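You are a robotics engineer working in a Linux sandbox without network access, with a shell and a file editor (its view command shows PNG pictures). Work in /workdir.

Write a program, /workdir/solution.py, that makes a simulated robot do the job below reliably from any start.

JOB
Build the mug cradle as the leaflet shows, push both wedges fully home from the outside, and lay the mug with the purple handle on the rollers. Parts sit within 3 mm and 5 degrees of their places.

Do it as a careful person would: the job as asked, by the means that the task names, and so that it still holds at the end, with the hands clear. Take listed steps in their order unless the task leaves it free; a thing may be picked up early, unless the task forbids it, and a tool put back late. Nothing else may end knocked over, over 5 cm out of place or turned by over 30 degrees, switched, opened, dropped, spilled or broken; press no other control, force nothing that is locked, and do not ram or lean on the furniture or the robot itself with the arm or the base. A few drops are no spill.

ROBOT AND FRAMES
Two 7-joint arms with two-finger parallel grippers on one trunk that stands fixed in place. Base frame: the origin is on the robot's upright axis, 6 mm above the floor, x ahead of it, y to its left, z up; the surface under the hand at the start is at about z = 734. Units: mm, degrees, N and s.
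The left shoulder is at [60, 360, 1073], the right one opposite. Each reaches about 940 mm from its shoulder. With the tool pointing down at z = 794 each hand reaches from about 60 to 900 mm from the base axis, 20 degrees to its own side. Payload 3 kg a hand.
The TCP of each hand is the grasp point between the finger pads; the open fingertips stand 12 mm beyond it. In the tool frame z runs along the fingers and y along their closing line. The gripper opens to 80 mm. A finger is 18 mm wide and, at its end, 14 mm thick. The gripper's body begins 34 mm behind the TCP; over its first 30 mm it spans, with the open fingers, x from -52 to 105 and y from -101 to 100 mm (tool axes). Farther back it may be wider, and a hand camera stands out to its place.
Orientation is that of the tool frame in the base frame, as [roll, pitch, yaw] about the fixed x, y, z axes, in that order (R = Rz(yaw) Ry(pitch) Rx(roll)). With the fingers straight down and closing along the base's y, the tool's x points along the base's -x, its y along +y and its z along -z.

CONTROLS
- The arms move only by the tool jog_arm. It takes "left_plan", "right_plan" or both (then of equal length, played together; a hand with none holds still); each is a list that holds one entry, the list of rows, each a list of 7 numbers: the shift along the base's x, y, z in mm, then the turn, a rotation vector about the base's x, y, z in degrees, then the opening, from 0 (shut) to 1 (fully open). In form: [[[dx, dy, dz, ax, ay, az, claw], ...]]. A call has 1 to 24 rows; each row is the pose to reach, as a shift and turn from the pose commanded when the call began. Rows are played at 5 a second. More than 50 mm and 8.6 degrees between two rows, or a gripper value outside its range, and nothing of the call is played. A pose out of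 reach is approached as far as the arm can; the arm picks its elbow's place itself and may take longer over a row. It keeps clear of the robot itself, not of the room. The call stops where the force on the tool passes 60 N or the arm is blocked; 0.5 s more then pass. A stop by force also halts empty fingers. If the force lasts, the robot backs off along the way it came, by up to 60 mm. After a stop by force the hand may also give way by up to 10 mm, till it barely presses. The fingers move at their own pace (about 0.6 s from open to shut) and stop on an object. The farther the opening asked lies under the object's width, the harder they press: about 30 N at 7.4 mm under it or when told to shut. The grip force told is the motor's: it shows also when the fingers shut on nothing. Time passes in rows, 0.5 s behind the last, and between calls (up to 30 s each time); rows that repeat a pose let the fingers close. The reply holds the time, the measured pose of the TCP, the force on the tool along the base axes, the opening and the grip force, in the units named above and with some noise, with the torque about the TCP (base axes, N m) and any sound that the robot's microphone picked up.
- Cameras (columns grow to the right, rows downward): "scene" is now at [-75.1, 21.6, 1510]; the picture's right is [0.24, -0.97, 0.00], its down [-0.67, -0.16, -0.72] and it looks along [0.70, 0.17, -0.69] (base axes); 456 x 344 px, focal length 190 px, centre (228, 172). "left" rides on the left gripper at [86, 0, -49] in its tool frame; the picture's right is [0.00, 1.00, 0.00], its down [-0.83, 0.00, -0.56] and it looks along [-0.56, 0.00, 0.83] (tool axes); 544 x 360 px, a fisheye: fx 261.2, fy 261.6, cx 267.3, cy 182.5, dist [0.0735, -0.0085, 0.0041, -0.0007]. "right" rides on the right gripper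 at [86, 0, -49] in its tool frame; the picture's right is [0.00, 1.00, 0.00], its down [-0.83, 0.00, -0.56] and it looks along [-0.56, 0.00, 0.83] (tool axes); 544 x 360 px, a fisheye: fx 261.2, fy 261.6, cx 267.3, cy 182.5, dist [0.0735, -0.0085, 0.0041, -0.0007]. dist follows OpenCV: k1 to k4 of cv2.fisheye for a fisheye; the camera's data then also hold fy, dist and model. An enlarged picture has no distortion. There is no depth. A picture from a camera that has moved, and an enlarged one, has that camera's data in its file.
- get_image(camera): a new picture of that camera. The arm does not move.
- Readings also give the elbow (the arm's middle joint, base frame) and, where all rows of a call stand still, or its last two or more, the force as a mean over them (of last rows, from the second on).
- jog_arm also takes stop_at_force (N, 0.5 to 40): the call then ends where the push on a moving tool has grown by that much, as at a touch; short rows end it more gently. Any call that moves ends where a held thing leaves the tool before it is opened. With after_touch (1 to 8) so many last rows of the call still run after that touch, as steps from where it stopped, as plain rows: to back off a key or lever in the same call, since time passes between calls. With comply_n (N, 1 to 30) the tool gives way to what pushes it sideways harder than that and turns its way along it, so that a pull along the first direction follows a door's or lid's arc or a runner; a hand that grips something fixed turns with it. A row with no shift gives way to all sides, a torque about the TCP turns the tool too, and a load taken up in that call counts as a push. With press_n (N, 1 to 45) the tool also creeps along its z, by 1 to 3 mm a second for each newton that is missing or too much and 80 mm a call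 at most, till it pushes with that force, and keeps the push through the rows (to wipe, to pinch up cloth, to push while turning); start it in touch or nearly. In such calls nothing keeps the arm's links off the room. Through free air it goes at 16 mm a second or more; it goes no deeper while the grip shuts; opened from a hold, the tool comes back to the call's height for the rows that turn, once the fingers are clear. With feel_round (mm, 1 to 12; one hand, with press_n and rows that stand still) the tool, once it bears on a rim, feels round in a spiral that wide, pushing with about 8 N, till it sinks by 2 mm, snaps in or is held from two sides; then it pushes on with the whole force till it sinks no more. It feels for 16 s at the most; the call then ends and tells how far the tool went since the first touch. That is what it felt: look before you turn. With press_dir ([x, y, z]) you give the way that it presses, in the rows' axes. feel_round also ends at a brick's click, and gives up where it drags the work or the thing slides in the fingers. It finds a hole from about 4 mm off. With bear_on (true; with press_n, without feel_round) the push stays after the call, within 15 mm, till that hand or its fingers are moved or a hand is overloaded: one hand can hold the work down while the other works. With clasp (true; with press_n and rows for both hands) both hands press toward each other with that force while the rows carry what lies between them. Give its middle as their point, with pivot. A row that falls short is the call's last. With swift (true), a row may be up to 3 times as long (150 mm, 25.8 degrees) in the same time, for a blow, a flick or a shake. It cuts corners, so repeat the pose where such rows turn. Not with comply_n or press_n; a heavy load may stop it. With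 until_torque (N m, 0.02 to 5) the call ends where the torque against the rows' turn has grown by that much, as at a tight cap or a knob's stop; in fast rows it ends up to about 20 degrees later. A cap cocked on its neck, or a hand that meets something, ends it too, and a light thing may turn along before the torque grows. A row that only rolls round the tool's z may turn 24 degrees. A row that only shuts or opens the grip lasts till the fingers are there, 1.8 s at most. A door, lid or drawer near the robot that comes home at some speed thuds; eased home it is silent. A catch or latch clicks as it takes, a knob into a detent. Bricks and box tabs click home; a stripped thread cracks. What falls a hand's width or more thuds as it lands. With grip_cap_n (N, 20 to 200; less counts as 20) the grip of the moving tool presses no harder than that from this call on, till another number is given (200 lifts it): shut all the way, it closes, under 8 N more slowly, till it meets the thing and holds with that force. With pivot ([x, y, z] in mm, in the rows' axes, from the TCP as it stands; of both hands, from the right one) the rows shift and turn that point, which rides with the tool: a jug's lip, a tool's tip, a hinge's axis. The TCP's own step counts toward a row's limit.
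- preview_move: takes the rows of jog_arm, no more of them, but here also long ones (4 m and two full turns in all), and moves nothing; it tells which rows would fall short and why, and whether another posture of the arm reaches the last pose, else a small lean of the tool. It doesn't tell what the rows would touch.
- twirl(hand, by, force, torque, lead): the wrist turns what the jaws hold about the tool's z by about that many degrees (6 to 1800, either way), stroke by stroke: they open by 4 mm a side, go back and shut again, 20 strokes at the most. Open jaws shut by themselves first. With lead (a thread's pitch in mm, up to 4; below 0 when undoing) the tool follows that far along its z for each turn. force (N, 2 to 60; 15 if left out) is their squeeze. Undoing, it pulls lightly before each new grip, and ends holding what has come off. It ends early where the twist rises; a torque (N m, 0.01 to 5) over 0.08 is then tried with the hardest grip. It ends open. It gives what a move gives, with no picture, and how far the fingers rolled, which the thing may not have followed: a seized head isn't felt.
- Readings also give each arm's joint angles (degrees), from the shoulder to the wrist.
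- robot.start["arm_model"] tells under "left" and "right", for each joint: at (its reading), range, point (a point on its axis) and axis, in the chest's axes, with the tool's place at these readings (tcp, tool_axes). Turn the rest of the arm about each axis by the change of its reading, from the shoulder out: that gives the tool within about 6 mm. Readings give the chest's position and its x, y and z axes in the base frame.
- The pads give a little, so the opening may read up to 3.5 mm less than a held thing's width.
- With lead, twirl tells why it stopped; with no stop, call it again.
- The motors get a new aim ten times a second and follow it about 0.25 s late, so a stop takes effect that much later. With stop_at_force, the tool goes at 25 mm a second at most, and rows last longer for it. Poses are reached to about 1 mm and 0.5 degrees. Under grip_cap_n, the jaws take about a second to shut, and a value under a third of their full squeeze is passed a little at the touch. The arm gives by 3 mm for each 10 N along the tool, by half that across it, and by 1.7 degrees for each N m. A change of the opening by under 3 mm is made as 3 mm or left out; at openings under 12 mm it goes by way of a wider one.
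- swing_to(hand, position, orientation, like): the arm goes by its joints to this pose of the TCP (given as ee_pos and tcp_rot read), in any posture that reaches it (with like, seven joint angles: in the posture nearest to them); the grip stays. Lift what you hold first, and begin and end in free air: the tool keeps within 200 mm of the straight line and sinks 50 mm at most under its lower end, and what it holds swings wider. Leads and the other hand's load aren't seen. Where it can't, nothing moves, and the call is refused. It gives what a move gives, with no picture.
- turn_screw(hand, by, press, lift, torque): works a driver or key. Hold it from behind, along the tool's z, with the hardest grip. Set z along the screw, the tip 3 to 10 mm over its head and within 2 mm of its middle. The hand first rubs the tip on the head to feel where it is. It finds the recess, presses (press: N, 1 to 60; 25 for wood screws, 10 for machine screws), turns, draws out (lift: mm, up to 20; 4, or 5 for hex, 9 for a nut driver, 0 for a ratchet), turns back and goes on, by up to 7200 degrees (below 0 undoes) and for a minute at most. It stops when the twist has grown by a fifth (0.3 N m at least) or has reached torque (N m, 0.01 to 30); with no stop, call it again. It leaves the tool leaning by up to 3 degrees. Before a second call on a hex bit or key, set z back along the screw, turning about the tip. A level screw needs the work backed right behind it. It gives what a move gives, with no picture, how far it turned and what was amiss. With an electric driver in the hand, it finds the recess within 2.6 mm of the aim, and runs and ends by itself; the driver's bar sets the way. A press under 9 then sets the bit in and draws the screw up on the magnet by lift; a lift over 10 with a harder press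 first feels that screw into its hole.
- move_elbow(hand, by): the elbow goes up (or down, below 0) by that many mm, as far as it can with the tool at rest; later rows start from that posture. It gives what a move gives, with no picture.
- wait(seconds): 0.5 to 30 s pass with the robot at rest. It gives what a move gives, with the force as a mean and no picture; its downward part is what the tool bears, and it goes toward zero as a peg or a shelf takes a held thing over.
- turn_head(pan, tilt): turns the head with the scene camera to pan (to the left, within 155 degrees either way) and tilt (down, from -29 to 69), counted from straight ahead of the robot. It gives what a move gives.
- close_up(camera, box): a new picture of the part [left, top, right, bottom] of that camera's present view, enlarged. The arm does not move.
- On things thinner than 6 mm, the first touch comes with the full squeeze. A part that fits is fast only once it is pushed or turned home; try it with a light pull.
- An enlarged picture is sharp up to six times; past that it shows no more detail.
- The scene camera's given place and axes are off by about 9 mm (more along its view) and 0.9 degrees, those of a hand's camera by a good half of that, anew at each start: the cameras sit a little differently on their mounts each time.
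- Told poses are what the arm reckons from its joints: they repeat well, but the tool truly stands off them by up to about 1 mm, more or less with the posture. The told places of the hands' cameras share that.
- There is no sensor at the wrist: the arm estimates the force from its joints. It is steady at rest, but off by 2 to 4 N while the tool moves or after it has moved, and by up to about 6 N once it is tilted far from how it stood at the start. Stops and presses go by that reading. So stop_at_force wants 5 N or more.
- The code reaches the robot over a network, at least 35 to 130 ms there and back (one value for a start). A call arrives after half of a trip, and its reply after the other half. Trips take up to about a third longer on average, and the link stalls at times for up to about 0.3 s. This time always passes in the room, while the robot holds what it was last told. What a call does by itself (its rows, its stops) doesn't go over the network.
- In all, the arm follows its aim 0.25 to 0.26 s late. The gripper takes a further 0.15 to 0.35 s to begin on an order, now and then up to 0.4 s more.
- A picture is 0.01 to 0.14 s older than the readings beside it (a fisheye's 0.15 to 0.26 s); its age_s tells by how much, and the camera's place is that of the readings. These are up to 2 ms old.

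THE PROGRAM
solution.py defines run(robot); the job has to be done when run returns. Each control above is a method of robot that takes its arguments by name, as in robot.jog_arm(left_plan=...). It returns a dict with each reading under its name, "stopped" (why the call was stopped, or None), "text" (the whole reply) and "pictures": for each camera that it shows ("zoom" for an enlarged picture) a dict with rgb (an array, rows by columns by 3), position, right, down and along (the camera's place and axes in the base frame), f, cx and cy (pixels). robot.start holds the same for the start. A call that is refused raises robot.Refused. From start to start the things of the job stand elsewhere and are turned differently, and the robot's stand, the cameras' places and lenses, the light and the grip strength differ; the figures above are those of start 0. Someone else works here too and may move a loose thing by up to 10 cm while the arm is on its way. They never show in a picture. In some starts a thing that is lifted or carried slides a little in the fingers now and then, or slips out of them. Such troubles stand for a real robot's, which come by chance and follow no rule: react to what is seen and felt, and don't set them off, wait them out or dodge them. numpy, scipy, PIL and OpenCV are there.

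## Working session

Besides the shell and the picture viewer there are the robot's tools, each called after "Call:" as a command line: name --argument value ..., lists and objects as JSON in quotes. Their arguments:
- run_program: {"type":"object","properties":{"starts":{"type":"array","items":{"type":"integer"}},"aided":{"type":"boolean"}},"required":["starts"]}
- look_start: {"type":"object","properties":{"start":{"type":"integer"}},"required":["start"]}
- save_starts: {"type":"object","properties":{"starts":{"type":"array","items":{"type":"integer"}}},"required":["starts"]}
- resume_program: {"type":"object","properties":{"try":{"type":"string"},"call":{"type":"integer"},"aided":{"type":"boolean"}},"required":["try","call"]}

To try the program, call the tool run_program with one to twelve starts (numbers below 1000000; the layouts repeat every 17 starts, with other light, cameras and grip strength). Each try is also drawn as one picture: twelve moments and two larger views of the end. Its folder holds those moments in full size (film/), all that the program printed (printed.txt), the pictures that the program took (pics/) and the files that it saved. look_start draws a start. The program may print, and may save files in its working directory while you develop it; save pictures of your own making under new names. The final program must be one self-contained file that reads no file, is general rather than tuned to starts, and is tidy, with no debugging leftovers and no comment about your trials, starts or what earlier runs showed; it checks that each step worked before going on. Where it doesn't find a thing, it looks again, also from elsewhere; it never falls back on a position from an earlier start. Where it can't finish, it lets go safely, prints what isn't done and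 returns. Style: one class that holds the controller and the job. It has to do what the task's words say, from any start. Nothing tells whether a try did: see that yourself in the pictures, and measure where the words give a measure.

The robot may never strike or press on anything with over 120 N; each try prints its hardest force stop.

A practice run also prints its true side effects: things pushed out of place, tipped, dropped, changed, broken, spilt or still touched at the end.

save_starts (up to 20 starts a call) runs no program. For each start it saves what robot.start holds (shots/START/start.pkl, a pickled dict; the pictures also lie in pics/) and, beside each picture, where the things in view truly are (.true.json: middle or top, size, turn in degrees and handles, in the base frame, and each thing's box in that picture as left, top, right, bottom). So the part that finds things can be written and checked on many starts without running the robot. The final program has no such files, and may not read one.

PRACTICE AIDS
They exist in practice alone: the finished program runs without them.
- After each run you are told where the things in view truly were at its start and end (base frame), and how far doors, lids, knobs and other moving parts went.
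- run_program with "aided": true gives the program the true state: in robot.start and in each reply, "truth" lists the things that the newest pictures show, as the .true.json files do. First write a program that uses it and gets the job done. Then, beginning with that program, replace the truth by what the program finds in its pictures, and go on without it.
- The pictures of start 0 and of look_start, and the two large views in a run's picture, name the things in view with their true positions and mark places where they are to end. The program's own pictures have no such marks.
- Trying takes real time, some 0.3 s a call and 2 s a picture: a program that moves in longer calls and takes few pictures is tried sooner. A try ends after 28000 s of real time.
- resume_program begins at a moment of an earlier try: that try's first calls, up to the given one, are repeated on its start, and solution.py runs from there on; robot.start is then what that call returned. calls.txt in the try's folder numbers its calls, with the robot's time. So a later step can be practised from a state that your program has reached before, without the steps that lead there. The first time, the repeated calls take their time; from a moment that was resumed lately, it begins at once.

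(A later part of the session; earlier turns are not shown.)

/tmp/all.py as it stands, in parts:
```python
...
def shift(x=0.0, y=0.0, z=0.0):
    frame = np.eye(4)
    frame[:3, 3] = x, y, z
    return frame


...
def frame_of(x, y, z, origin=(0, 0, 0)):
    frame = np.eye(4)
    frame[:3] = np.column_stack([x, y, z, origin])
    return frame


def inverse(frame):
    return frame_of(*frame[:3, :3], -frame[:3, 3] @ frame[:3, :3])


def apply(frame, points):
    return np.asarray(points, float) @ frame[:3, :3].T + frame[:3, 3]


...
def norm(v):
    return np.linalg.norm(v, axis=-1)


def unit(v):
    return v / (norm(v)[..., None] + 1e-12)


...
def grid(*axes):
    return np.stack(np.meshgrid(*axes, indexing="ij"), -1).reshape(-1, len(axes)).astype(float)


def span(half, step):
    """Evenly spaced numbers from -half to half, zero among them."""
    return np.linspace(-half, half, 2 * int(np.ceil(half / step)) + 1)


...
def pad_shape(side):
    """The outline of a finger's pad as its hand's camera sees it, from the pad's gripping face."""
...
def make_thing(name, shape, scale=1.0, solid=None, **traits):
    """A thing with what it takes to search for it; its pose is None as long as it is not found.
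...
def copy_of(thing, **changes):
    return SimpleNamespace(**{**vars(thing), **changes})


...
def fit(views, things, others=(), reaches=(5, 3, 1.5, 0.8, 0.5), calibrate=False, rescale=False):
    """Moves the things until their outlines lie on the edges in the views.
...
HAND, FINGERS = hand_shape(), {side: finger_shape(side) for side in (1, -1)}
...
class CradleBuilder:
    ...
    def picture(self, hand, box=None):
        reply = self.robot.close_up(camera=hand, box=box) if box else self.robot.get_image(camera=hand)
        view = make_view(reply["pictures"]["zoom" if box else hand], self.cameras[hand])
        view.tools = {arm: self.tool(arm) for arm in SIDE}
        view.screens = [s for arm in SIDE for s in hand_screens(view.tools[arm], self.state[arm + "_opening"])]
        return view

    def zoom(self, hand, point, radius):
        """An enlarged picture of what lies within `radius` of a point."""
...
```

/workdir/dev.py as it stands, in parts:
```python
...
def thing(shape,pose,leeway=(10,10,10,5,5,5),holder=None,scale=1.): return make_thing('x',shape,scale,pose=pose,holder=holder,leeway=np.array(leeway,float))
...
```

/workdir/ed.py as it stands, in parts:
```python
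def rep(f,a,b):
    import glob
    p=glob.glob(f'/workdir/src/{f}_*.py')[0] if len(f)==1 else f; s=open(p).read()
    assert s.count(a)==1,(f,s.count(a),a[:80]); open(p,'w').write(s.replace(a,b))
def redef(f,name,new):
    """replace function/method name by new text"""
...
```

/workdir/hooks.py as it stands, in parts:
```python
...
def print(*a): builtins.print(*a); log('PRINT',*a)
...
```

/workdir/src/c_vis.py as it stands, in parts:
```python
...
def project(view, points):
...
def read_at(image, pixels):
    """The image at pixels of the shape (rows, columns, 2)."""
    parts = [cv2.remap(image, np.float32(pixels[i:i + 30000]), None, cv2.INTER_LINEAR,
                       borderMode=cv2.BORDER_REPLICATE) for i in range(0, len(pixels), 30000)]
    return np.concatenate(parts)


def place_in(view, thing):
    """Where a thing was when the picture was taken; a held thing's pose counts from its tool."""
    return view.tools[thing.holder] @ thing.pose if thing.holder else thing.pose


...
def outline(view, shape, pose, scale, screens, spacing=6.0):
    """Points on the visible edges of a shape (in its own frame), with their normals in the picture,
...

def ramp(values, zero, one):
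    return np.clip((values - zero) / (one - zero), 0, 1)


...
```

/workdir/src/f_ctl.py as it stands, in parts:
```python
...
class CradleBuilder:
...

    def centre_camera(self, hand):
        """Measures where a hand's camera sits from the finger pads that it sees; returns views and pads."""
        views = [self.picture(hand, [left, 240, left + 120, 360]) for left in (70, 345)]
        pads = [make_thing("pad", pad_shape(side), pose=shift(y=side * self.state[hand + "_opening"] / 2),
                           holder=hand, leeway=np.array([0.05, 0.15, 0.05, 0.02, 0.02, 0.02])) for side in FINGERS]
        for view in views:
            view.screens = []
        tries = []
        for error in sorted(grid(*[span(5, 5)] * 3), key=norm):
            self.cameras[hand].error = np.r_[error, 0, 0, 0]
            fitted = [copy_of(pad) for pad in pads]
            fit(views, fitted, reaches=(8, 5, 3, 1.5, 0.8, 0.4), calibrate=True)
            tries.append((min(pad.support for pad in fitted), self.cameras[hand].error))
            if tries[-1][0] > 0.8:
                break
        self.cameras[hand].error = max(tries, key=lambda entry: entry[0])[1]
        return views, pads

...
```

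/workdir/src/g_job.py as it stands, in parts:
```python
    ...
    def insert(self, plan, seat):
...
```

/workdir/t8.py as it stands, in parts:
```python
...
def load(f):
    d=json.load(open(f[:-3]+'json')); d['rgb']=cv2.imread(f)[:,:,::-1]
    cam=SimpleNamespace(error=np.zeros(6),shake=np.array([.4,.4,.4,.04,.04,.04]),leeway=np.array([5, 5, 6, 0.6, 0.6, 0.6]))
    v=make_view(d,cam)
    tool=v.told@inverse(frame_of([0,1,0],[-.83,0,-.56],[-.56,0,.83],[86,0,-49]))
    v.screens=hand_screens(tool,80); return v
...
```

```bash
cd /workdir && ls runs | tail -8; cat lg.sh ov.sh off.py ed.py; head -c 5000 runs/033_start200/log.txt
```

```text
032_start114
032_start118
033_start200
033_start201
033_start203
033_start205
033_start207
033_start208
#!/bin/bash
# lg.sh run from to [extra filter]
sed -n "/$2/,/$3/p" /workdir/runs/$1/log.txt | grep -v -E "^.{18} *(-> (travel|ease|measure|look_round|off_seat)|fit_cradle \[|fit_held \[|set_jaws|off_seat|measure|travel|judge|look_round)|fit fit_cradle (${4:-xxx})" | sed -E 's/^ *([0-9]+) +[0-9.]+ +[0-9]+ +/\1 /; s/  +/ /g; s/fit fit_/fit_/' | cut -c1-${W:-150}
#!/bin/bash
# overview of a run
grep -E " mount [a-z]+ ?[a-z]*$|  take |put_down |regrip |  drag |PRINT|search |survey (F|T)|enter False|!|Error" /workdir/runs/$1/log.txt | grep -v -- "-> mount\|-> put_down\|-> take" | grep -vE "${2:-xxxx}" | sed -E 's/^ *([0-9]+) +[0-9.]+ +[0-9]+ +/\1 /; s/  +/ /g; s/ cpu [0-9.]+//; s/z\[-?0.0[01]?, -?0.0[01]?, 1.0\]//' | cut -c1-${W:-140}
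from dev import *
def builder(ck):
    me=CradleBuilder.__new__(CradleBuilder); vars(me).update(pickle.load(open('/workdir/runs/'+ck,'rb')),overviews=[])
    me.seats=seats=me.list_seats()
    makers={'cheek':make_cheek,'roller':make_roller,'hand rest':make_rest,'wedge':make_wedge,'mug':make_mug}
    for t in me.things:
        if t.name in makers: vars(t).update({k:v for k,v in vars(makers[t.name](t.scale)).items() if k not in('pose','seat','holder')})
        for s in seats:
            if s.name==t.seat: t.seat=s; s.part=t
    return me
def last(run): return run+'/'+sorted((os.path.basename(f) for f in glob.glob(f'/workdir/runs/{run}/ck*.pkl')),key=lambda f:int(f[2:-4]))[-1]
def rep(f,a,b):
    import glob
    p=glob.glob(f'/workdir/src/{f}_*.py')[0] if len(f)==1 else f; s=open(p).read()
    assert s.count(a)==1,(f,s.count(a),a[:80]); open(p,'w').write(s.replace(a,b))
def redef(f,name,new):
    """replace function/method name by new text"""
    import glob,re
    p=glob.glob(f'/workdir/src/{f}_*.py')[0]; L=open(p).read().split('\n')
    i=[k for k,l in enumerate(L) if re.match(rf' {{0,4}}def {name}\(',l)]; assert len(i)==1,(name,i); i=i[0]
    ind=len(L[i])-len(L[i].lstrip()); j=i+1
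    while j<len(L) and (not L[j].strip() or len(L[j])-len(L[j].lstrip())>ind): j+=1
    while not L[j-1].strip(): j-=1
    if new.strip(): L[i:j]=new.strip('\n').split('\n')
    else: del L[i:j+(1 if ind else 2)]
    open(p,'w').write('\n'.join(L))
   0    0.0     0  build
   0    0.0     0   take_stock
   0    0.0     0    find_base
   0    0.0     0     overlook 0
   0    0.0     0      travel right <[ 610. -230. 1066.] x180 z[-0.07, 0.0, -1.0]>
   1    1.6     1         play right 5 [-0.1, -0.2, -0.3] [-0.1, 0.1, -0.09] F [0.3, -0.6, 0.0] open 80.0 j [14  5 -1]
   1    1.6     1       -> travel True cpu 0.0
   2    1.6     2      travel left <[ 610.  230. 1066.] x180 z[-0.07, 0.0, -1.0]>
   3    3.6     3         play left 5 [-0.1, -0.3, 0.2] [-0.2, -0.1, -0.19] F [-0.7, -1.3, 0.1] open 80.0 j [6 5 7]
   3    3.6     3       -> travel True cpu 0.0
   4    3.6     3     centre_camera left
   6    3.6     4      -> centre_camera [[ns,ns],[pad,pad]] cpu 0.1
   6    3.6     4     centre_camera right
   8    3.6     7      -> centre_camera [[ns,ns],[pad,pad]] cpu 1.3
   8    3.6    17     calibrate left base [ns,ns] [pad,pad]
   8    3.6    17      face left [[846.  126.  757.2]] -5 65 380
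   8    3.6    17       travel left <[ 765.1  119.4 1044.4] x-175 z[-0.12, -0.01, -0.99]>
   9   13.3    21          play left 6 [-0.29, -0.11, 0.11] [0.29, 0.13, 0.06] F [-1.1, 0.9, 1.8] open 80.0 j [14 48  7]
   9   13.3    21        -> travel True cpu 0.0
  11   13.3    23      face left [[846.  126.  757.2]] 80 50 310
  11   13.3    23       travel left <[824.8 249.2 949.8] x100 z[0.04, -0.22, -0.97]>
  12   17.1    24          play left 14 [0.03, 0.41, -0.51] [0.16, 0.23, -0.04] F [0.1, -0.5, 0.8] open 80.0 j [-8 49 22]
  12   17.1    24        -> travel True cpu 0.0
  14   17.1    26      face left [[846.  126.  757.2]] 25 38 330
  14   17.1    26       travel left <[689.5 199.5 936.7] x155 z[0.35, -0.17, -0.92]>
  15   20.3    27          play left 11 [0.13, 0.28, 0.55] [-0.13, -0.05, -0.14] F [0.2, -0.8, 0.2] open 80.0 j [ 1 20 13]
  15   20.3    27        -> travel True cpu 0.0
  16   20.3    29       fit calibrate base <[830.7 135.1 771.9] x6 z[0.0, -0.0, 1.0]> sup 0.81/664 |err [ 0.7  2.1 -0.8] yaw -85.0 tilt 0 d [ 0.8  1.  -5.3  0.   0.  -0.3] k 1.014
  16   20.3    29       fit calibrate base <[830.8 135.  771.9] x6 z[0.0, -0.0, 1.0]> sup 0.81/662 |err [ 0.8  2.1 -0.8] yaw -85.0 tilt 0 d [ 0.8  1.  -5.3  0.   0.   2.7] k 1.014
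  16   20.3    29       fit calibrate base <[830.8 135.  771.9] x6 z[0.0, -0.0, 1.0]> sup 0.81/664 |err [ 0.8  2.  -0.8] yaw -85.0 tilt 0 d [-3.   1.5 -1.3  0.   0.  -3.4] k 1.014
  16   20.3    30       fit calibrate base <[830.8 135.  771.9] x6 z[0.0, -0.0, 1.0]> sup 0.81/663 |err [ 0.8  2.  -0.8] yaw -85.0 tilt 0 d [-7.2  1.  -1.3  0.   0.   5.6] k 1.014
  16   20.3    30      -> calibrate [base,[ns,ns,ns]] cpu 1.6
  16   20.3    30     calibrate right base [ns,ns] [pad,pad]
  16   20.3    30      face right [[830.8 135.  771.9]] -5 65 380
  16   20.3    30       travel right <[ 652.3  150.8 1018.4] x175 z[0.22, -0.02, -0.97]>
  16   20.3    30        park left
  17   24.7    32           play left 11 [-0.5, -0.5, 0.3] [0.09, -0.05, -0.0] F [1.5, -0.1, 0.1] open 80.0 j [-20 -25   0]
  18   27.5    33          play right 10 [-0.23, 0.4, -0.34] [-0.01, -0.1, -0.1] F [0.4, -1.7, 0.6] open 80.0 j [39 42  4]
  18   27.5    33        -> travel True cpu 0.0
  20   27.5    34      face right [[830.8 135.  771.9]] 80 50 310
  20   27.5    34       travel right <[775.9  17.6 968.9] x-115 z[0.1, 0.2, -0.97]>
  21   30.9    36          play right 12 [-0.36, -0.3, 0.05] [0.26, 0.09, -0.05] F [0.3, -0.6, 0.9] open 80.0 j [13 52 21]
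  21   30.9    36        -> travel True cpu 0.0
  23   30.9    37      face right [[830.8 135.  771.9]] 25 38 330
  23   30.9    37       travel right <[669.1  59.8 954.9] x-155 z[0.35, 0.17, -0.92]>
  24   33.5    38          play right 8 [0.45, 0.07, 0.29] [0.04, 0.13, -0.16] F [0.3, -1.5, -0.6] open 80.0 j [28 31  7]
  24   33.5    38        -> travel True cpu 0.0
  25   33.5    40       fit calibrate base <[829.4 135.6 775. ] x5 z[-0.0, 0.0, 1.0]> sup 0.75/582 |err [-0.6  2.6  3.2] yaw -85.0 tilt 0 d [-9.7 -7.  13.6 -0.1  0.   2.4] k 0.923
  25   33.5    40       fit calibrate base <[829.4 135.5 775. ] x5 z[-0.0, 0.0, 1.0]> sup 0.74/580 |err [-0.6  2.5  3.2] yaw -85.0 tilt 0 d [-10.1  -6.5  13.5  -0.1   0.   -0.6] k 0.923
  25   33.5    41       fit calibrate base <[844.3 141.5 781.5] x6 z[-0.0, 0.0, 1.0]> sup 0.44/353 |err [14.3  8.5  9.2] yaw -85.0 tilt 0 d [ 1.5 -1.5  4.  -0.  -0.   6.1] k 0.971
  25   33.5    41       fit calibrate base <[855.2 133.4 760.9] x3 z[-0.0, 0.0, 1.0]> sup 0.38/286 |err [ 25.2   0.4 -11.2] yaw -85.0 tilt 0 d [-11.1 -10.2  -0.5  -0.   -0.    5.6] k 0.951
  25   33.5    41      -> calibrate [base,[ns,ns,ns]] cpu 1.5
  25   33.5    42      fit find_base base <[827.4 136.4 777.7] x6 z[-0.0, 0.0, 1.0]> sup 0.58/888 |err [-2.6  3.4  5.9] yaw -85.0 tilt 0 d [-2.   1.   2.7 -0.  -0.   0.2] k 0.921
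  25   33.5    42     overlook 1
  25   33.5    42      travel right <[ 660. -300. 1066.] x-125 z[-0.04, -0.06, -1.0]>
  26   38.4    45         play right 10 [0.0, -0.4, -0.2] [-0.14, -0.02, 0.1
```

```bash
cd /workdir && ls runs/033_start200/pics | head -30; cat t8.py; cat dev.py; cat mont.py
```

```text
000_left.json
000_left.png
000_right.json
000_right.png
000_scene.json
000_scene.png
002_right.json
002_right.png
004_left.json
004_left.png
005_zoom.json
005_zoom.png
006_zoom.json
006_zoom.png
007_zoom.json
007_zoom.png
008_zoom.json
008_zoom.png
011_zoom.json
011_zoom.png
012_left.json
012_left.png
014_zoom.json
014_zoom.png
015_left.json
015_left.png
018_zoom.json
018_zoom.png
022_zoom.json
022_zoom.png
import json,glob,sys,cv2,re
import numpy as np
src=''.join(open(f).read()+'\n\n' for f in sorted(glob.glob('src/[a-g]_*.py')))
exec(src)
np.set_printoptions(precision=1,suppress=True,linewidth=200)
def load(f):
    d=json.load(open(f[:-3]+'json')); d['rgb']=cv2.imread(f)[:,:,::-1]
    cam=SimpleNamespace(error=np.zeros(6),shake=np.array([.4,.4,.4,.04,.04,.04]),leeway=np.array([5, 5, 6, 0.6, 0.6, 0.6]))
    v=make_view(d,cam)
    tool=v.told@inverse(frame_of([0,1,0],[-.83,0,-.56],[-.56,0,.83],[86,0,-49]))
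    v.screens=hand_screens(tool,80); return v
def first_views(run):
    return [load(f) for f in sorted(glob.glob(f'runs/{run}/pics/*.png')) if '000_' not in f and 'zoom' not in f][:2]
if __name__=='__main__':
  for run in sys.argv[1:]:
    views=first_views(run); base=make_base(); g=ground_of([],734.)
    for spot in patches(views,base,g,[],10):
        b=guesses(views,base,spot,746+span(16,8),1)[0]; print(run,spot,b.pose[:3,3],round(float(b.score),2))
import glob,pickle,os,sys,time
_t='\n'.join(open(f).read() for f in sorted(glob.glob('/workdir/src/[a-z]_*.py'))); open('/tmp/all.py','w').write(_t); exec(compile(_t,'/tmp/all.py','exec'))
from mont import mont
np.set_printoptions(precision=2,suppress=True,linewidth=160)
def cams(): return {n:SimpleNamespace(name=n,error=np.zeros(6),leeway=np.array([5,5,6,.6,.6,.6])*(2 if n=='scene' else 1),shake=np.array([.3,.3,.3,.03,.03,.03])) for n in('left','right','scene')}
def load(f,C):
    d=pickle.load(open(f,'rb')); v=make_view(d,C[d['cam']]); v.tools={h:frame_of(*R.T,p) for h,(p,R) in d['tools'].items()}; v.open=d['open']; v.name=os.path.basename(f); v.truth=d['truth']; v.screens=[s for h in v.tools for s in hand_screens(v.tools[h],v.open[h])]; return v
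def thing(shape,pose,leeway=(10,10,10,5,5,5),holder=None,scale=1.): return make_thing('x',shape,scale,pose=pose,holder=holder,leeway=np.array(leeway,float))
def draw(v,things,k=2,crop=False):
    im=cv2.resize(v.rgb.clip(0,255).astype(np.uint8)[:,:,::-1],None,fx=k,fy=k,interpolation=cv2.INTER_CUBIC); P=[]
    for t in things:
        m=match_edges(v,t,things,.5)
        if not m: continue
        g,tr,w=misfit(m)
        for p,gg,tt in zip((project(v,w)+.5)*k-.5,g,tr):
            cv2.circle(im,tuple(np.int32(np.round(p*16))),16,(0,255,0) if abs(gg)<1.3 and tt>.02 else (255,0,255),-1,cv2.LINE_AA,4); P.append(p)
    if crop and P:
        a=np.maximum(np.min(P,0)-30,0).astype(int); b=(np.max(P,0)+30).astype(int); im=im[a[1]:b[1],a[0]:b[0]]
    return im if v.camera.name=='scene' else im[::-1,::-1].copy()
import sys, cv2, numpy as np
def mont(files,out,cols=2,scale=1.0):
    ims=[cv2.imread(f) if isinstance(f,str) else f for f in files]
    ims=[cv2.resize(i,None,fx=scale,fy=scale,interpolation=cv2.INTER_CUBIC) for i in ims]
    h=max(i.shape[0] for i in ims); w=max(i.shape[1] for i in ims)
    rows=(len(ims)+cols-1)//cols
    M=np.zeros((rows*h,cols*w,3),np.uint8)
    for k,i in enumerate(ims):
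        M[k//cols*h:k//cols*h+i.shape[0],k%cols*w:k%cols*w+i.shape[1]]=i
    cv2.imwrite(out,M)
if __name__=='__main__':
    mont(sys.argv[4:],sys.argv[1],int(sys.argv[2]),float(sys.argv[3]))
```

```bash
cd /workdir && python3 mont.py /tmp/m.png 4 0.8 runs/033_start200/pics/00[5-8]_zoom.png; cat runs/033_start200/pics/007_zoom.json; cat runs/033_start200/pics/000_right.json;  grep -n "centre_camera" runs/033_start20*/log.txt | grep cpu | cut -c1-130
```

```text
{"position": [530.8, -229.8, 1113.6], "right": [0.0015, 1.0, -0.0002], "down": [0.865, -0.0012, 0.5019], "along": [0.5019, -0.001, -0.865], "f": 729.3, "cx": 767.5, "cy": -156.1, "age_s": 0.168}{"position": [415.6, -143.9, 1107.9], "right": [0.0021, 1.0, 0.0016], "down": [0.8282, -0.0027, 0.5603], "along": [0.5603, 0.0002, -0.8282], "f": 261.2, "cx": 267.3, "cy": 182.5, "fy": 261.6, "dist": [0.0735, -0.0085, 0.0041, -0.0007], "model": "fisheye", "age_s": 0.162}runs/033_start200/log.txt:12:   6    3.6     4      -> centre_camera [[ns,ns],[pad,pad]] cpu 0.1
runs/033_start200/log.txt:14:   8    3.6     7      -> centre_camera [[ns,ns],[pad,pad]] cpu 1.3
runs/033_start200/log.txt:62:  31   41.0    48      -> centre_camera [[ns,ns],[pad,pad]] cpu 0.1
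runs/033_start200/log.txt:64:  33   41.0    52      -> centre_camera [[ns,ns],[pad,pad]] cpu 1.4
runs/033_start200/log.txt:112:  56   78.5    90      -> centre_camera [[ns,ns],[pad,pad]] cpu 0.1
runs/033_start200/log.txt:114:  58   78.5    94      -> centre_camera [[ns,ns],[pad,pad]] cpu 1.4
runs/033_start201/log.txt:12:   6    2.5     4      -> centre_camera [[ns,ns],[pad,pad]] cpu 0.1
runs/033_start201/log.txt:14:   8    2.5     5      -> centre_camera [[ns,ns],[pad,pad]] cpu 0.2
runs/033_start203/log.txt:12:   6    2.8     4      -> centre_camera [[ns,ns],[pad,pad]] cpu 0.1
runs/033_start203/log.txt:14:   8    2.8     5      -> centre_camera [[ns,ns],[pad,pad]] cpu 0.1
runs/033_start205/log.txt:12:   6    3.5     4      -> centre_camera [[ns,ns],[pad,pad]] cpu 0.1
runs/033_start205/log.txt:14:   8    3.5     6      -> centre_camera [[ns,ns],[pad,pad]] cpu 0.1
runs/033_start207/log.txt:12:   6    4.6     5      -> centre_camera [[ns,ns],[pad,pad]] cpu 0.1
runs/033_start207/log.txt:14:   8    4.6     6      -> centre_camera [[ns,ns],[pad,pad]] cpu 0.1
runs/033_start208/log.txt:12:   6    4.0     5      -> centre_camera [[ns,ns],[pad,pad]] cpu 0.1
runs/033_start208/log.txt:14:   8    4.0     6      -> centre_camera [[ns,ns],[pad,pad]] cpu 0.2
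```

View /tmp/m.png

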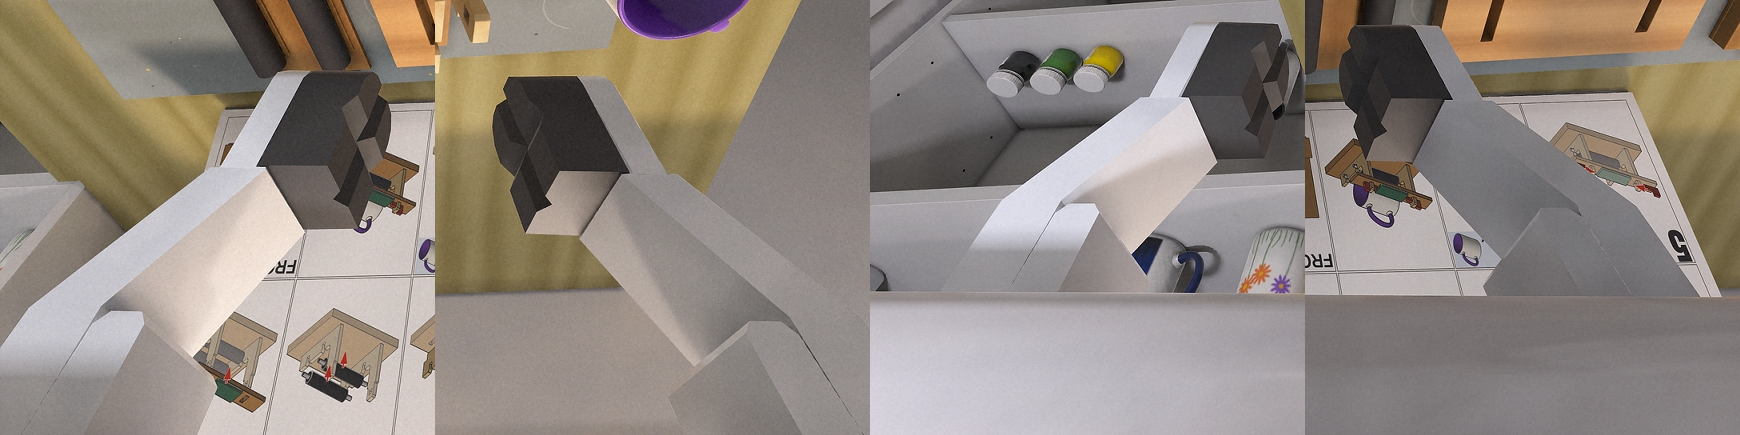

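```bash
cd /workdir && cat > /tmp/ce.py <<'E'
import sys; sys.path.insert(0,'/workdir')
from off import *
seen={}
for r in sorted(glob.glob('/workdir/runs/0[23]*')):
    cks=glob.glob(r+'/ck*.pkl')
    if not cks: continue
    try: d=pickle.load(open(cks[0],'rb'))
    except Exception as e: continue
    seen[r.split('start')[-1]]=[d['cameras'][h].error for h in('left','right')]+[d['base'].scale]
E=np.array([e for v in seen.values() for e in v[:2]])
print(len(E),E.mean(0),E.std(0),np.abs(E).max(0)); print(np.sort([v[2] for v in seen.values()]))
E
python3 /tmp/ce.py
cat > /tmp/pad.py <<'E'
import sys; sys.path.insert(0,'/workdir')
from t8 import *
import time
run='033_start200'
for fs in (('005','006'),('007','008')):
    views=[load(f'runs/{run}/pics/{n}_zoom.png') for n in fs]
    cam=views[0].camera
    for v in views:
        v.camera=cam; v.screens=[]; v.tools={'h':v.told@inverse(frame_of([0,1,0],unit(np.array([-.8283,0,-.5603])),unit(np.array([-.5603,0,.8283])),[86,0,-49]))}
    pads=[make_thing("pad", pad_shape(side), pose=shift(y=side*40),holder='h', leeway=np.array([0.05, 0.15, 0.05, 0.02, 0.02, 0.02])) for side in FINGERS]
    res=[];t=time.time()
    for error in sorted(grid(*[span(10,5)]*3),key=norm):
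        cam.error=np.r_[error,0,0,0]; fitted=[copy_of(p) for p in pads]
        fit(views,fitted,reaches=(8,5,3,1.5,.8,.4),calibrate=True)
        res.append((min(p.support for p in fitted),error,cam.error))
    print(time.time()-t,[round(r[0],2) for r in res])
    print(max(res,key=lambda r:r[0]))
E
python3 /tmp/pad.py
```

```text
50 [ 0.5   0.57  0.34  0.12  0.11 -0.04] [3.09 3.02 5.23 0.24 0.27 0.28] [ 9.64  7.69 15.51  0.65  0.64  0.61]
[0.95 0.96 0.96 0.96 0.97 0.97 0.97 0.97 0.98 0.98 0.98 0.98 0.99 0.99 1.   1.   1.   1.01 1.01 1.01 1.02 1.02 1.02 1.02 1.03]
5.858318328857422 [1.0, 0.57, 1.0, 1.0, 0.57, 0.57, 0.48, 1.0, 0.56, 0.57, 0.42, 1.0, 0.36, 0.56, 0.47, 0.34, 0.48, 0.38, 0.48, 0.58, 0.38, 0.28, 0.61, 0.24, 0.22, 0.35, 0.48, 0.38, 0.32, 0.58, 0.37, 0.28, 0.31, 0.28, 0.38, 0.32, 0.33, 0.33, 0.36, 0.36, 0.3, 0.31, 0.45, 0.24, 0.31, 0.38, 0.52, 0.23, 0.4, 0.37, 0.42, 0.41, 0.19, 0.38, 0.42, 0.41, 0.28, 0.38, 0.18, 0.37, 0.36, 0.32, 0.17, 0.56, 0.36, 0.39, 0.44, 0.3, 0.38, 0.38, 0.32, 0.24, 0.38, 0.35, 0.53, 0.35, 0.35, 0.39, 0.36, 0.26, 0.24, 0.16, 0.37, 0.21, 0.23, 0.24, 0.41, 0.25, 0.47, 0.2, 0.42, 0.25, 0.28, 0.3, 0.15, 0.56, 0.25, 0.33, 0.25, 0.25, 0.21, 0.55, 0.34, 0.23, 0.26, 0.22, 0.17, 0.33, 0.13, 0.32, 0.2, 0.45, 0.25, 0.26, 0.15, 0.33, 0.29, 0.55, 0.31, 0.18, 0.36, 0.32, 0.25, 0.26, 0.2]
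(1.0, array([0., 0., 0.]), array([-1.3, -0.5,  0.3, -0.3, -0.1, -0.4]))
5.830542087554932 [0.36, 0.16, 0.42, 0.41, 0.38, 0.33, 0.32, 0.32, 0.57, 0.28, 0.56, 0.3, 0.36, 0.48, 0.36, 0.32, 0.29, 0.26, 0.23, 0.33, 0.36, 0.56, 0.39, 0.29, 0.39, 0.16, 0.4, 0.34, 0.46, 1.0, 0.39, 0.39, 0.19, 0.35, 0.13, 0.34, 0.25, 0.36, 1.0, 0.4, 0.24, 0.28, 0.3, 0.31, 0.46, 0.52, 0.42, 0.49, 0.24, 0.34, 0.15, 0.38, 0.39, 0.37, 0.36, 0.28, 0.27, 0.38, 0.34, 0.25, 0.4, 0.3, 0.34, 0.06, 0.29, 0.56, 0.34, 0.56, 0.36, 0.38, 0.44, 0.32, 0.39, 0.47, 0.19, 0.39, 0.35, 0.32, 0.39, 0.35, 0.3, 0.27, 0.39, 0.48, 0.24, 0.37, 0.4, 1.0, 0.29, 0.41, 0.32, 0.39, 0.31, 0.39, 0.3, 0.3, 0.45, 0.24, 0.23, 0.25, 0.21, 0.28, 0.36, 0.5, 0.29, 0.34, 0.31, 0.39, 0.31, 0.38, 0.38, 0.31, 0.39, 0.2, 0.3, 0.2, 0.46, 0.34, 0.24, 0.28, 0.27, 0.29, 0.31, 0.26, 0.48]
(1.0, array([  0.,   0., -10.]), array([ -1.6,   4.1, -13.1,  -0.2,  -0.2,  -0.2]))
```

```bash
cd /workdir && sed -n 58,80p src/c_vis.py && python3 - <<'E'
from ed import *
rep('c','''def ramp(values''','''def on_edges(view, thing, shifts):
    """How much of a thing's outline lies on edges of the picture after each shift, whatever their colours."""
    pose = place_in(view, thing)
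    points, normals, _, _ = outline(view, thing.shape, pose, thing.scale, [])
    pixels = project(view, apply(pose, points * thing.scale) + shifts[:, None])
    blurred = cv2.GaussianBlur(view.contrast, (0, 0), 2)
    slope = norm(read_at(blurred, pixels + 3 * normals) - read_at(blurred, pixels - 3 * normals))
    return (slope / (slope + 10)).mean(1)


def ramp(values''')
E
cat > /tmp/pad.py <<'E'
import sys; sys.path.insert(0,'/workdir')
from t8 import *
import time
for run in sorted(glob.glob('runs/03[123]*')):
  zs=sorted(glob.glob(run+'/pics/*zoom.png'))[:4]
  for fs in (zs[:2],zs[2:]):
    views=[load(f) for f in fs][::-1]
    cam=views[0].camera
    for v in views:
        v.camera=cam; v.screens=[]; v.tools={'h':v.told@inverse(frame_of([0,1,0],unit(np.array([-.8283,0,-.5603])),unit(np.array([-.5603,0,.8283])),[86,0,-49]))}
    pads=[make_thing("pad", pad_shape(side), pose=shift(y=side*40),holder='h', leeway=np.array([0.05, 0.15, 0.05, 0.02, 0.02, 0.02])) for side in FINGERS]
    res=[];t=time.time()
    errors=grid(span(13,1),span(13,1),span(22,2))
    try: sc=sum(on_edges(v,p,-errors@v.told[:3,:3].T) for v,p in zip(views,pads))
    except Exception as e: print(run,'skip'); continue
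    for i in np.argsort(-sc)[:8]:
        cam.error=np.r_[errors[i],0,0,0]; fitted=[copy_of(p) for p in pads]
        fit(views,fitted,reaches=(3,1.5,.8,.4),calibrate=True)
        res.append((min(p.support for p in fitted),errors[i],cam.error))
    print(run[5:],round(time.time()-t,1),[round(r[0],2) for r in res],max(res,key=lambda r:r[0])[2][:3])
E
python3 /tmp/pad.py
```

```text
        near = np.flatnonzero(~behind & (spans.min(0).max(1) < np.minimum(spans.max(0).min(1), 1)))
        front = (corners[:, 0] * shape.facing).sum(1) < 0
        corners, count = corners[front], shape.count[front]
        solid = np.abs(np.linalg.det(corners)) > 1e-3
        if len(near) and solid.any():
            parts = np.float32(np.linalg.inv(corners[solid]).transpose(0, 2, 1)) @ np.float32(lines[near].T)
            hit = (parts.min(1) >= 0) & (parts.sum(1) > 1 + 0.8 / norm(lines[near]))
            behind[near] = count[solid] @ hit > 0
    return behind


def outline(view, shape, pose, scale, screens, spacing=6.0):
    """Points on the visible edges of a shape (in its own frame), with their normals in the picture,
    whether each lies on the shape's rim (its normal then points off the shape) and its colour."""
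    origin = eye(view)[:3, 3]
    start, end, first, second = shape.edges.transpose(1, 0, 2)
    toward = unit(apply(inverse(pose), origin) / scale - (start + end) / 2)
    faces = np.array([(toward * first).sum(1), (toward * second).sum(1)])
    rim = (faces[0] > 0) != (faces[1] > 0)
    keep = np.flatnonzero(rim | ((faces.min(0) > 0.08) & ((first * second).sum(1) < 0.6)))
    ends = project(view, apply(pose, shape.edges[keep, :2] * scale))
    lengths = np.minimum(norm(ends[:, 1] - ends[:, 0]), 1200.0) + 1e-9
    marks = np.arange(spacing / 2, lengths.sum(), spacing)
031_start11 0.6 [1.0, 1.0, 0.64, 1.0, 1.0, 0.52, 1.0, 0.64] [-5.6 -4.6  1.5]
031_start11 0.5 [1.0, 1.0, 0.53, 1.0, 1.0, 1.0, 1.0, 1.0] [ 4.6 -2.4  1.5]
031_start15 0.4 [1.0, 1.0, 1.0, 0.53, 1.0, 1.0, 1.0, 0.53] [-2.3 -5.  -4.1]
031_start15 0.4 [1.0, 1.0, 0.52, 1.0, 0.52, 0.57, 0.5, 1.0] [-1.6  1.7  5. ]
031_start6 0.5 [1.0, 1.0, 1.0, 1.0, 1.0, 1.0, 0.56, 1.0] [-0.3  1.2  2.1]
031_start6 0.5 [1.0, 1.0, 1.0, 1.0, 0.56, 0.61, 1.0, 1.0] [ 3.5 -1.7  3.1]
031_start7 0.4 [1.0, 1.0, 1.0, 1.0, 1.0, 1.0, 1.0, 1.0] [ 0.6 -3.  -3.6]
031_start7 0.4 [1.0, 1.0, 1.0, 1.0, 1.0, 0.54, 1.0, 0.43] [ 3.5  2.2 -1.2]
031_start8 0.5 [1.0, 1.0, 1.0, 1.0, 1.0, 1.0, 0.46, 0.55] [ 8.5 -0.5  2. ]
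031_start8 0.5 [1.0, 1.0, 1.0, 1.0, 1.0, 1.0, 1.0, 0.58] [-0.3 -5.6 -0.3]
031_start9 0.5 [1.0, 1.0, 1.0, 1.0, 0.52, 1.0, 0.54, 1.0] [-1.4  5.6  3.2]
031_start9 0.4 [0.98, 0.98, 0.47, 0.58, 0.98, 0.98, 0.98, 0.44] [-1.2 -0.4 -0.6]
032_start102 0.6 [1.0, 1.0, 1.0, 0.6, 1.0, 0.6, 0.54, 1.0] [  1.9  -1.4 -13.2]
032_start102 0.4 [1.0, 1.0, 0.51, 0.56, 1.0, 0.57, 1.0, 1.0] [ 0.8 -2.2  0.2]
032_start103 0.4 [1.0, 1.0, 1.0, 1.0, 1.0, 1.0, 1.0, 0.56] [-2.  -3.5 -0.9]
032_start103 0.5 [1.0, 1.0, 1.0, 0.57, 1.0, 1.0, 1.0, 1.0] [ 0.6  2.8 -4.1]
032_start104 0.4 [1.0, 1.0, 1.0, 1.0, 1.0, 0.52, 0.58, 1.0] [1.7 2.  5.3]
032_start104 0.6 [1.0, 1.0, 1.0, 1.0, 1.0, 0.53, 0.54, 1.0] [ -3.3   2.4 -10.8]
032_start107 0.6 [1.0, 1.0, 1.0, 1.0, 1.0, 0.58, 0.59, 1.0] [-0.5 -2.7 11.8]
032_start107 0.5 [1.0, 1.0, 1.0, 1.0, 1.0, 1.0, 0.64, 0.64] [ 7.4 -3.4  0.1]
032_start114 0.6 [1.0, 1.0, 0.52, 0.54, 1.0, 1.0, 0.54, 0.55] [-1.6 -1.3  4.8]
032_start114 0.5 [1.0, 1.0, 1.0, 0.6, 0.6, 1.0, 0.66, 0.56] [ 1.4 -1.8  2.5]
032_start118 0.5 [1.0, 1.0, 1.0, 1.0, 1.0, 0.52, 0.58, 0.47] [ 2.6 -2.5 10. ]
032_start118 0.4 [0.98, 0.98, 0.98, 0.98, 0.98, 0.5, 0.57, 0.98] [2.4 0.4 2.1]
033_start200 0.4 [1.0, 1.0, 1.0, 1.0, 1.0, 1.0, 1.0, 0.56] [-1.3 -0.4  0.3]
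033_start200 0.5 [1.0, 1.0, 1.0, 0.54, 1.0, 0.52, 1.0, 1.0] [ -1.6   4.1 -13.1]
033_start201 0.7 [1.0, 1.0, 1.0, 1.0, 0.45, 1.0, 0.57, 1.0] [ 2.6  1.7 -0.7]
033_start201 0.5 [1.0, 1.0, 1.0, 1.0, 0.62, 0.57, 0.57, 1.0] [-2.8 -5.4  7.6]
033_start203 0.4 [1.0, 0.56, 1.0, 1.0, 1.0, 1.0, 1.0, 0.53] [0.1 0.5 1. ]
033_start203 0.4 [1.0, 1.0, 1.0, 0.58, 0.56, 1.0, 0.57, 0.55] [ 1.9 -0.   5.9]
033_start205 0.5 [0.98, 0.98, 0.98, 0.98, 0.98, 0.98, 0.98, 0.98] [ 0.4 -3.6  1.8]
033_start205 0.7 [1.0, 0.54, 0.58, 1.0, 1.0, 1.0, 1.0, 1.0] [ 2.2  1.4 -6.7]
033_start207 0.4 [1.0, 1.0, 1.0, 0.56, 0.51, 0.56, 1.0, 1.0] [-0.2  3.4  3.9]
033_start207 0.4 [1.0, 1.0, 1.0, 1.0, 1.0, 0.59, 1.0, 1.0] [-0.5  0.5 -4.8]
033_start208 0.4 [1.0, 0.53, 1.0, 1.0, 1.0, 1.0, 0.57, 0.52] [-2.5 -0.6  2.5]
033_start208 0.4 [0.98, 0.98, 0.68, 0.55, 0.57, 0.63, 0.98, 0.98] [-0.5 -0.1  7. ]
```

```bash
cd /workdir && python3 - <<'E'
from ed import *
redef('f','centre_camera','''
    def centre_camera(self, hand):
        """Measures where a hand's camera sits from the finger pads that it sees; returns views and pads."""
        camera, errors = self.cameras[hand], grid(span(13, 1), span(13, 1), span(22, 2))
        camera.error = np.zeros(6)
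        views = [copy_of(self.picture(hand, [left, 215, left + 130, 345]), screens=[]) for left in (312, 95)]
        pads = [make_thing("pad", pad_shape(side), pose=shift(y=side * self.state[hand + "_opening"] / 2),
                           holder=hand, leeway=np.array([0.05, 0.15, 0.05, 0.02, 0.02, 0.02])) for side in FINGERS]
        scores, tries = sum(on_edges(view, pad, -errors @ view.told[:3, :3].T) for view, pad in zip(views, pads)), []
        for error in errors[np.argsort(-scores)[:6]]:
            camera.error, fitted = np.r_[error, 0, 0, 0], [copy_of(pad) for pad in pads]
            fit(views, fitted, reaches=(3, 1.5, 0.8, 0.4), calibrate=True)
            tries.append((min(pad.support for pad in fitted), camera.error))
        camera.error = max(tries, key=lambda entry: entry[0])[1]
        return views, pads
''')
E
W=170 ./ov.sh 033_start205 | head -90
```

```text
31 search 0.74 slotted block <[789.3 254.5 745.3] x2 > sup 0.91/539 |err [-0.7 -0.6 0.4] yaw -88.0 tilt 0
37 search 0.78 mug <[690.1 370. 744.7] x65 > sup 0.96/428 |err [ 0.2 -0.7 -0.9] yaw -115.0 tilt 0
45 search 0.79 hand rest <[629.5 60.8 744.5] x4 > sup 0.88/505 |err [-0.6 -0.3 -1.5] yaw -86.0 tilt 0
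51 search 0.75 roller <[792.2 -83.3 760.2] x2 z[0.0, 0.04, 1.0]> sup 0.79/268 |err [ 0.2 -0.3 -0.8] yaw 2.0 tilt 3
57 search 0.80 roller <[ 807.5 -143.6 760.5] x3 > sup 0.90/310 |err [ 0.5 -0.6 -0.5] yaw -177.0 tilt 30
63 search 0.90 wedge <[611.6 295.1 745. ] x-0 > sup 1.00/333 |err [-0.5 0. -0.8] yaw 179.0 tilt 0
69 search 0.88 wedge <[563.4 -26.3 741. ] x26 z[-0.52, -0.02, 0.86]> sup 1.00/345 |err [ 0. -0.6 0.2] yaw -154.0 tilt 31
69 mount right cheek
69 take left cheek ns
77 ! TEST DROP cheek <[782.3 46.3 811.5] x2 >
79 PRINT right cheek: the cheek has slipped out of the fingers
85 -> survey True
93 search 0.70 cheek <[781.9 46.2 778.4] x2 > sup 0.86/236 |err [ 0.1 -0.3 -0.5] yaw -88.0 tilt 0
93 take right cheek ns
120 mount left cheek
120 take left cheek ns
149 mount rear roller
149 take right roller ns
160 ! TEST DROP roller <[791.9 -83.5 857.7] x2 >
162 PRINT rear roller: the roller has slipped out of the fingers
170 -> survey True
176 search 0.74 roller <[ 793.7 -120.8 760.8] x4 z[-0.0, 0.11, 0.99]> sup 0.87/253 |err [ 0.7 -0.8 -0.2] yaw 4.0 tilt 154
176 drag ns
179 ! {'stopped in row 5 (right hand)': 'the force on the tool changed by as much as was asked; the c'}
188 search 0.73 roller <[ 755.6 -121.2 759.6] x3 z[0.0, -0.04, 1.0]> sup 0.87/300 |err [ 0.6 -0.2 -1.4] yaw 2.0 tilt 157
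188 take right roller ns
192 ! {'stopped in row 1 (right hand)': 'the force on the tool changed by as much as was asked; the c'}
193 PRINT rear roller: the fingers do not get round the roller
200 -> survey True
206 search 0.71 roller <[ 755.7 -121.2 760.7] x3 z[0.0, 0.05, 1.0]> sup 0.81/246 |err [ 0.7 -0.2 -0.3] yaw 3.0 tilt 157
206 take right roller ns
208 PRINT rear roller: the roller is no longer where it was
215 -> survey True
221 search 0.68 roller <[ 769.4 -146.3 760.4] x1 z[-0.02, 0.68, 0.73]> sup 0.76/283 |err [ 0.4 -1.3 -0.6] yaw -179.0 tilt 34
221 drag ns
224 ! {'stopped in row 6 (right hand)': 'the force on the tool changed by as much as was asked; the c'}
233 search 0.72 roller <[ 716.9 -122.3 760.3] x0 z[0.0, -0.54, 0.84]> sup 0.84/291 |err [ 0.9 -1.3 -0.7] yaw 0.0 tilt 157
233 take right roller ns
235 PRINT rear roller: the roller is no longer where it was
242 -> survey True
248 search 0.71 roller <[ 729.3 -147.2 760.4] x-1 z[0.01, 0.34, 0.94]> sup 0.81/291 |err [ 0.3 -1.2 -0.6] yaw 179.0 tilt 35
248 drag ns
251 ! {'stopped in row 6 (right hand)': 'the force on the tool changed by as much as was asked; the c'}
261 search 0.68 roller <[ 694.7 -131.3 760.2] x-1 z[0.0, -0.02, 1.0]> sup 0.85/209 |err [ 0.7 -0.3 -0.8] yaw 179.0 tilt 37
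261 take right roller ns
263 PRINT rear roller: the roller is no longer where it was
269 -> survey True
276 search 0.34 roller <[ 691.5 -121.9 759.1] x8 z[0.04, 0.32, 0.95]> sup 0.34/81 |err [-2.5 9.1 -1.9] yaw 179.0 tilt 37
286 search 0.72 roller <[ 681.7 -106.3 760.7] x0 z[0.0, -0.04, 1.0]> sup 0.87/249 |err [-0.3 -0.3 -0.3] yaw 0.0 tilt 157
286 drag ns
289 ! {'stopped in row 5 (right hand)': 'the force on the tool changed by as much as was asked; the c'}
299 search 0.71 roller <[649.3 -91. 760.5] x1 z[0.01, -0.03, 1.0]> sup 0.83/301 |err [ 0.3 0. -0.5] yaw 1.0 tilt 173
299 take left roller ns
306 ! {'stopped in row 1 (left hand)': 'the force on the tool changed by as much as was asked; the c'}
307 PRINT rear roller: the fingers do not get round the roller
314 -> survey True
320 search 0.70 roller <[ 663.8 -118.7 759.7] x-0 z[0.01, 0.47, 0.88]> sup 0.86/183 |err [ 0.8 -0.7 -1.3] yaw 180.0 tilt 37
320 take right roller ns
324 ! {'stopped in row 1 (right hand)': 'the force on the tool changed by as much as was asked; the c'}
325 PRINT rear roller: the fingers do not get round the roller
332 -> survey True
338 search 0.71 roller <[649.5 -90.9 760.1] x1 > sup 0.82/268 |err [ 0.5 -0.9 -0.9] yaw 1.0 tilt 173
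338 take left roller ns
343 PRINT rear roller: the roller is no longer where it was
343 PRINT the rear roller could not be put in place
346 PRINT Not done: rear roller, front roller, hand rest, right wedge, left wedge, mug
```

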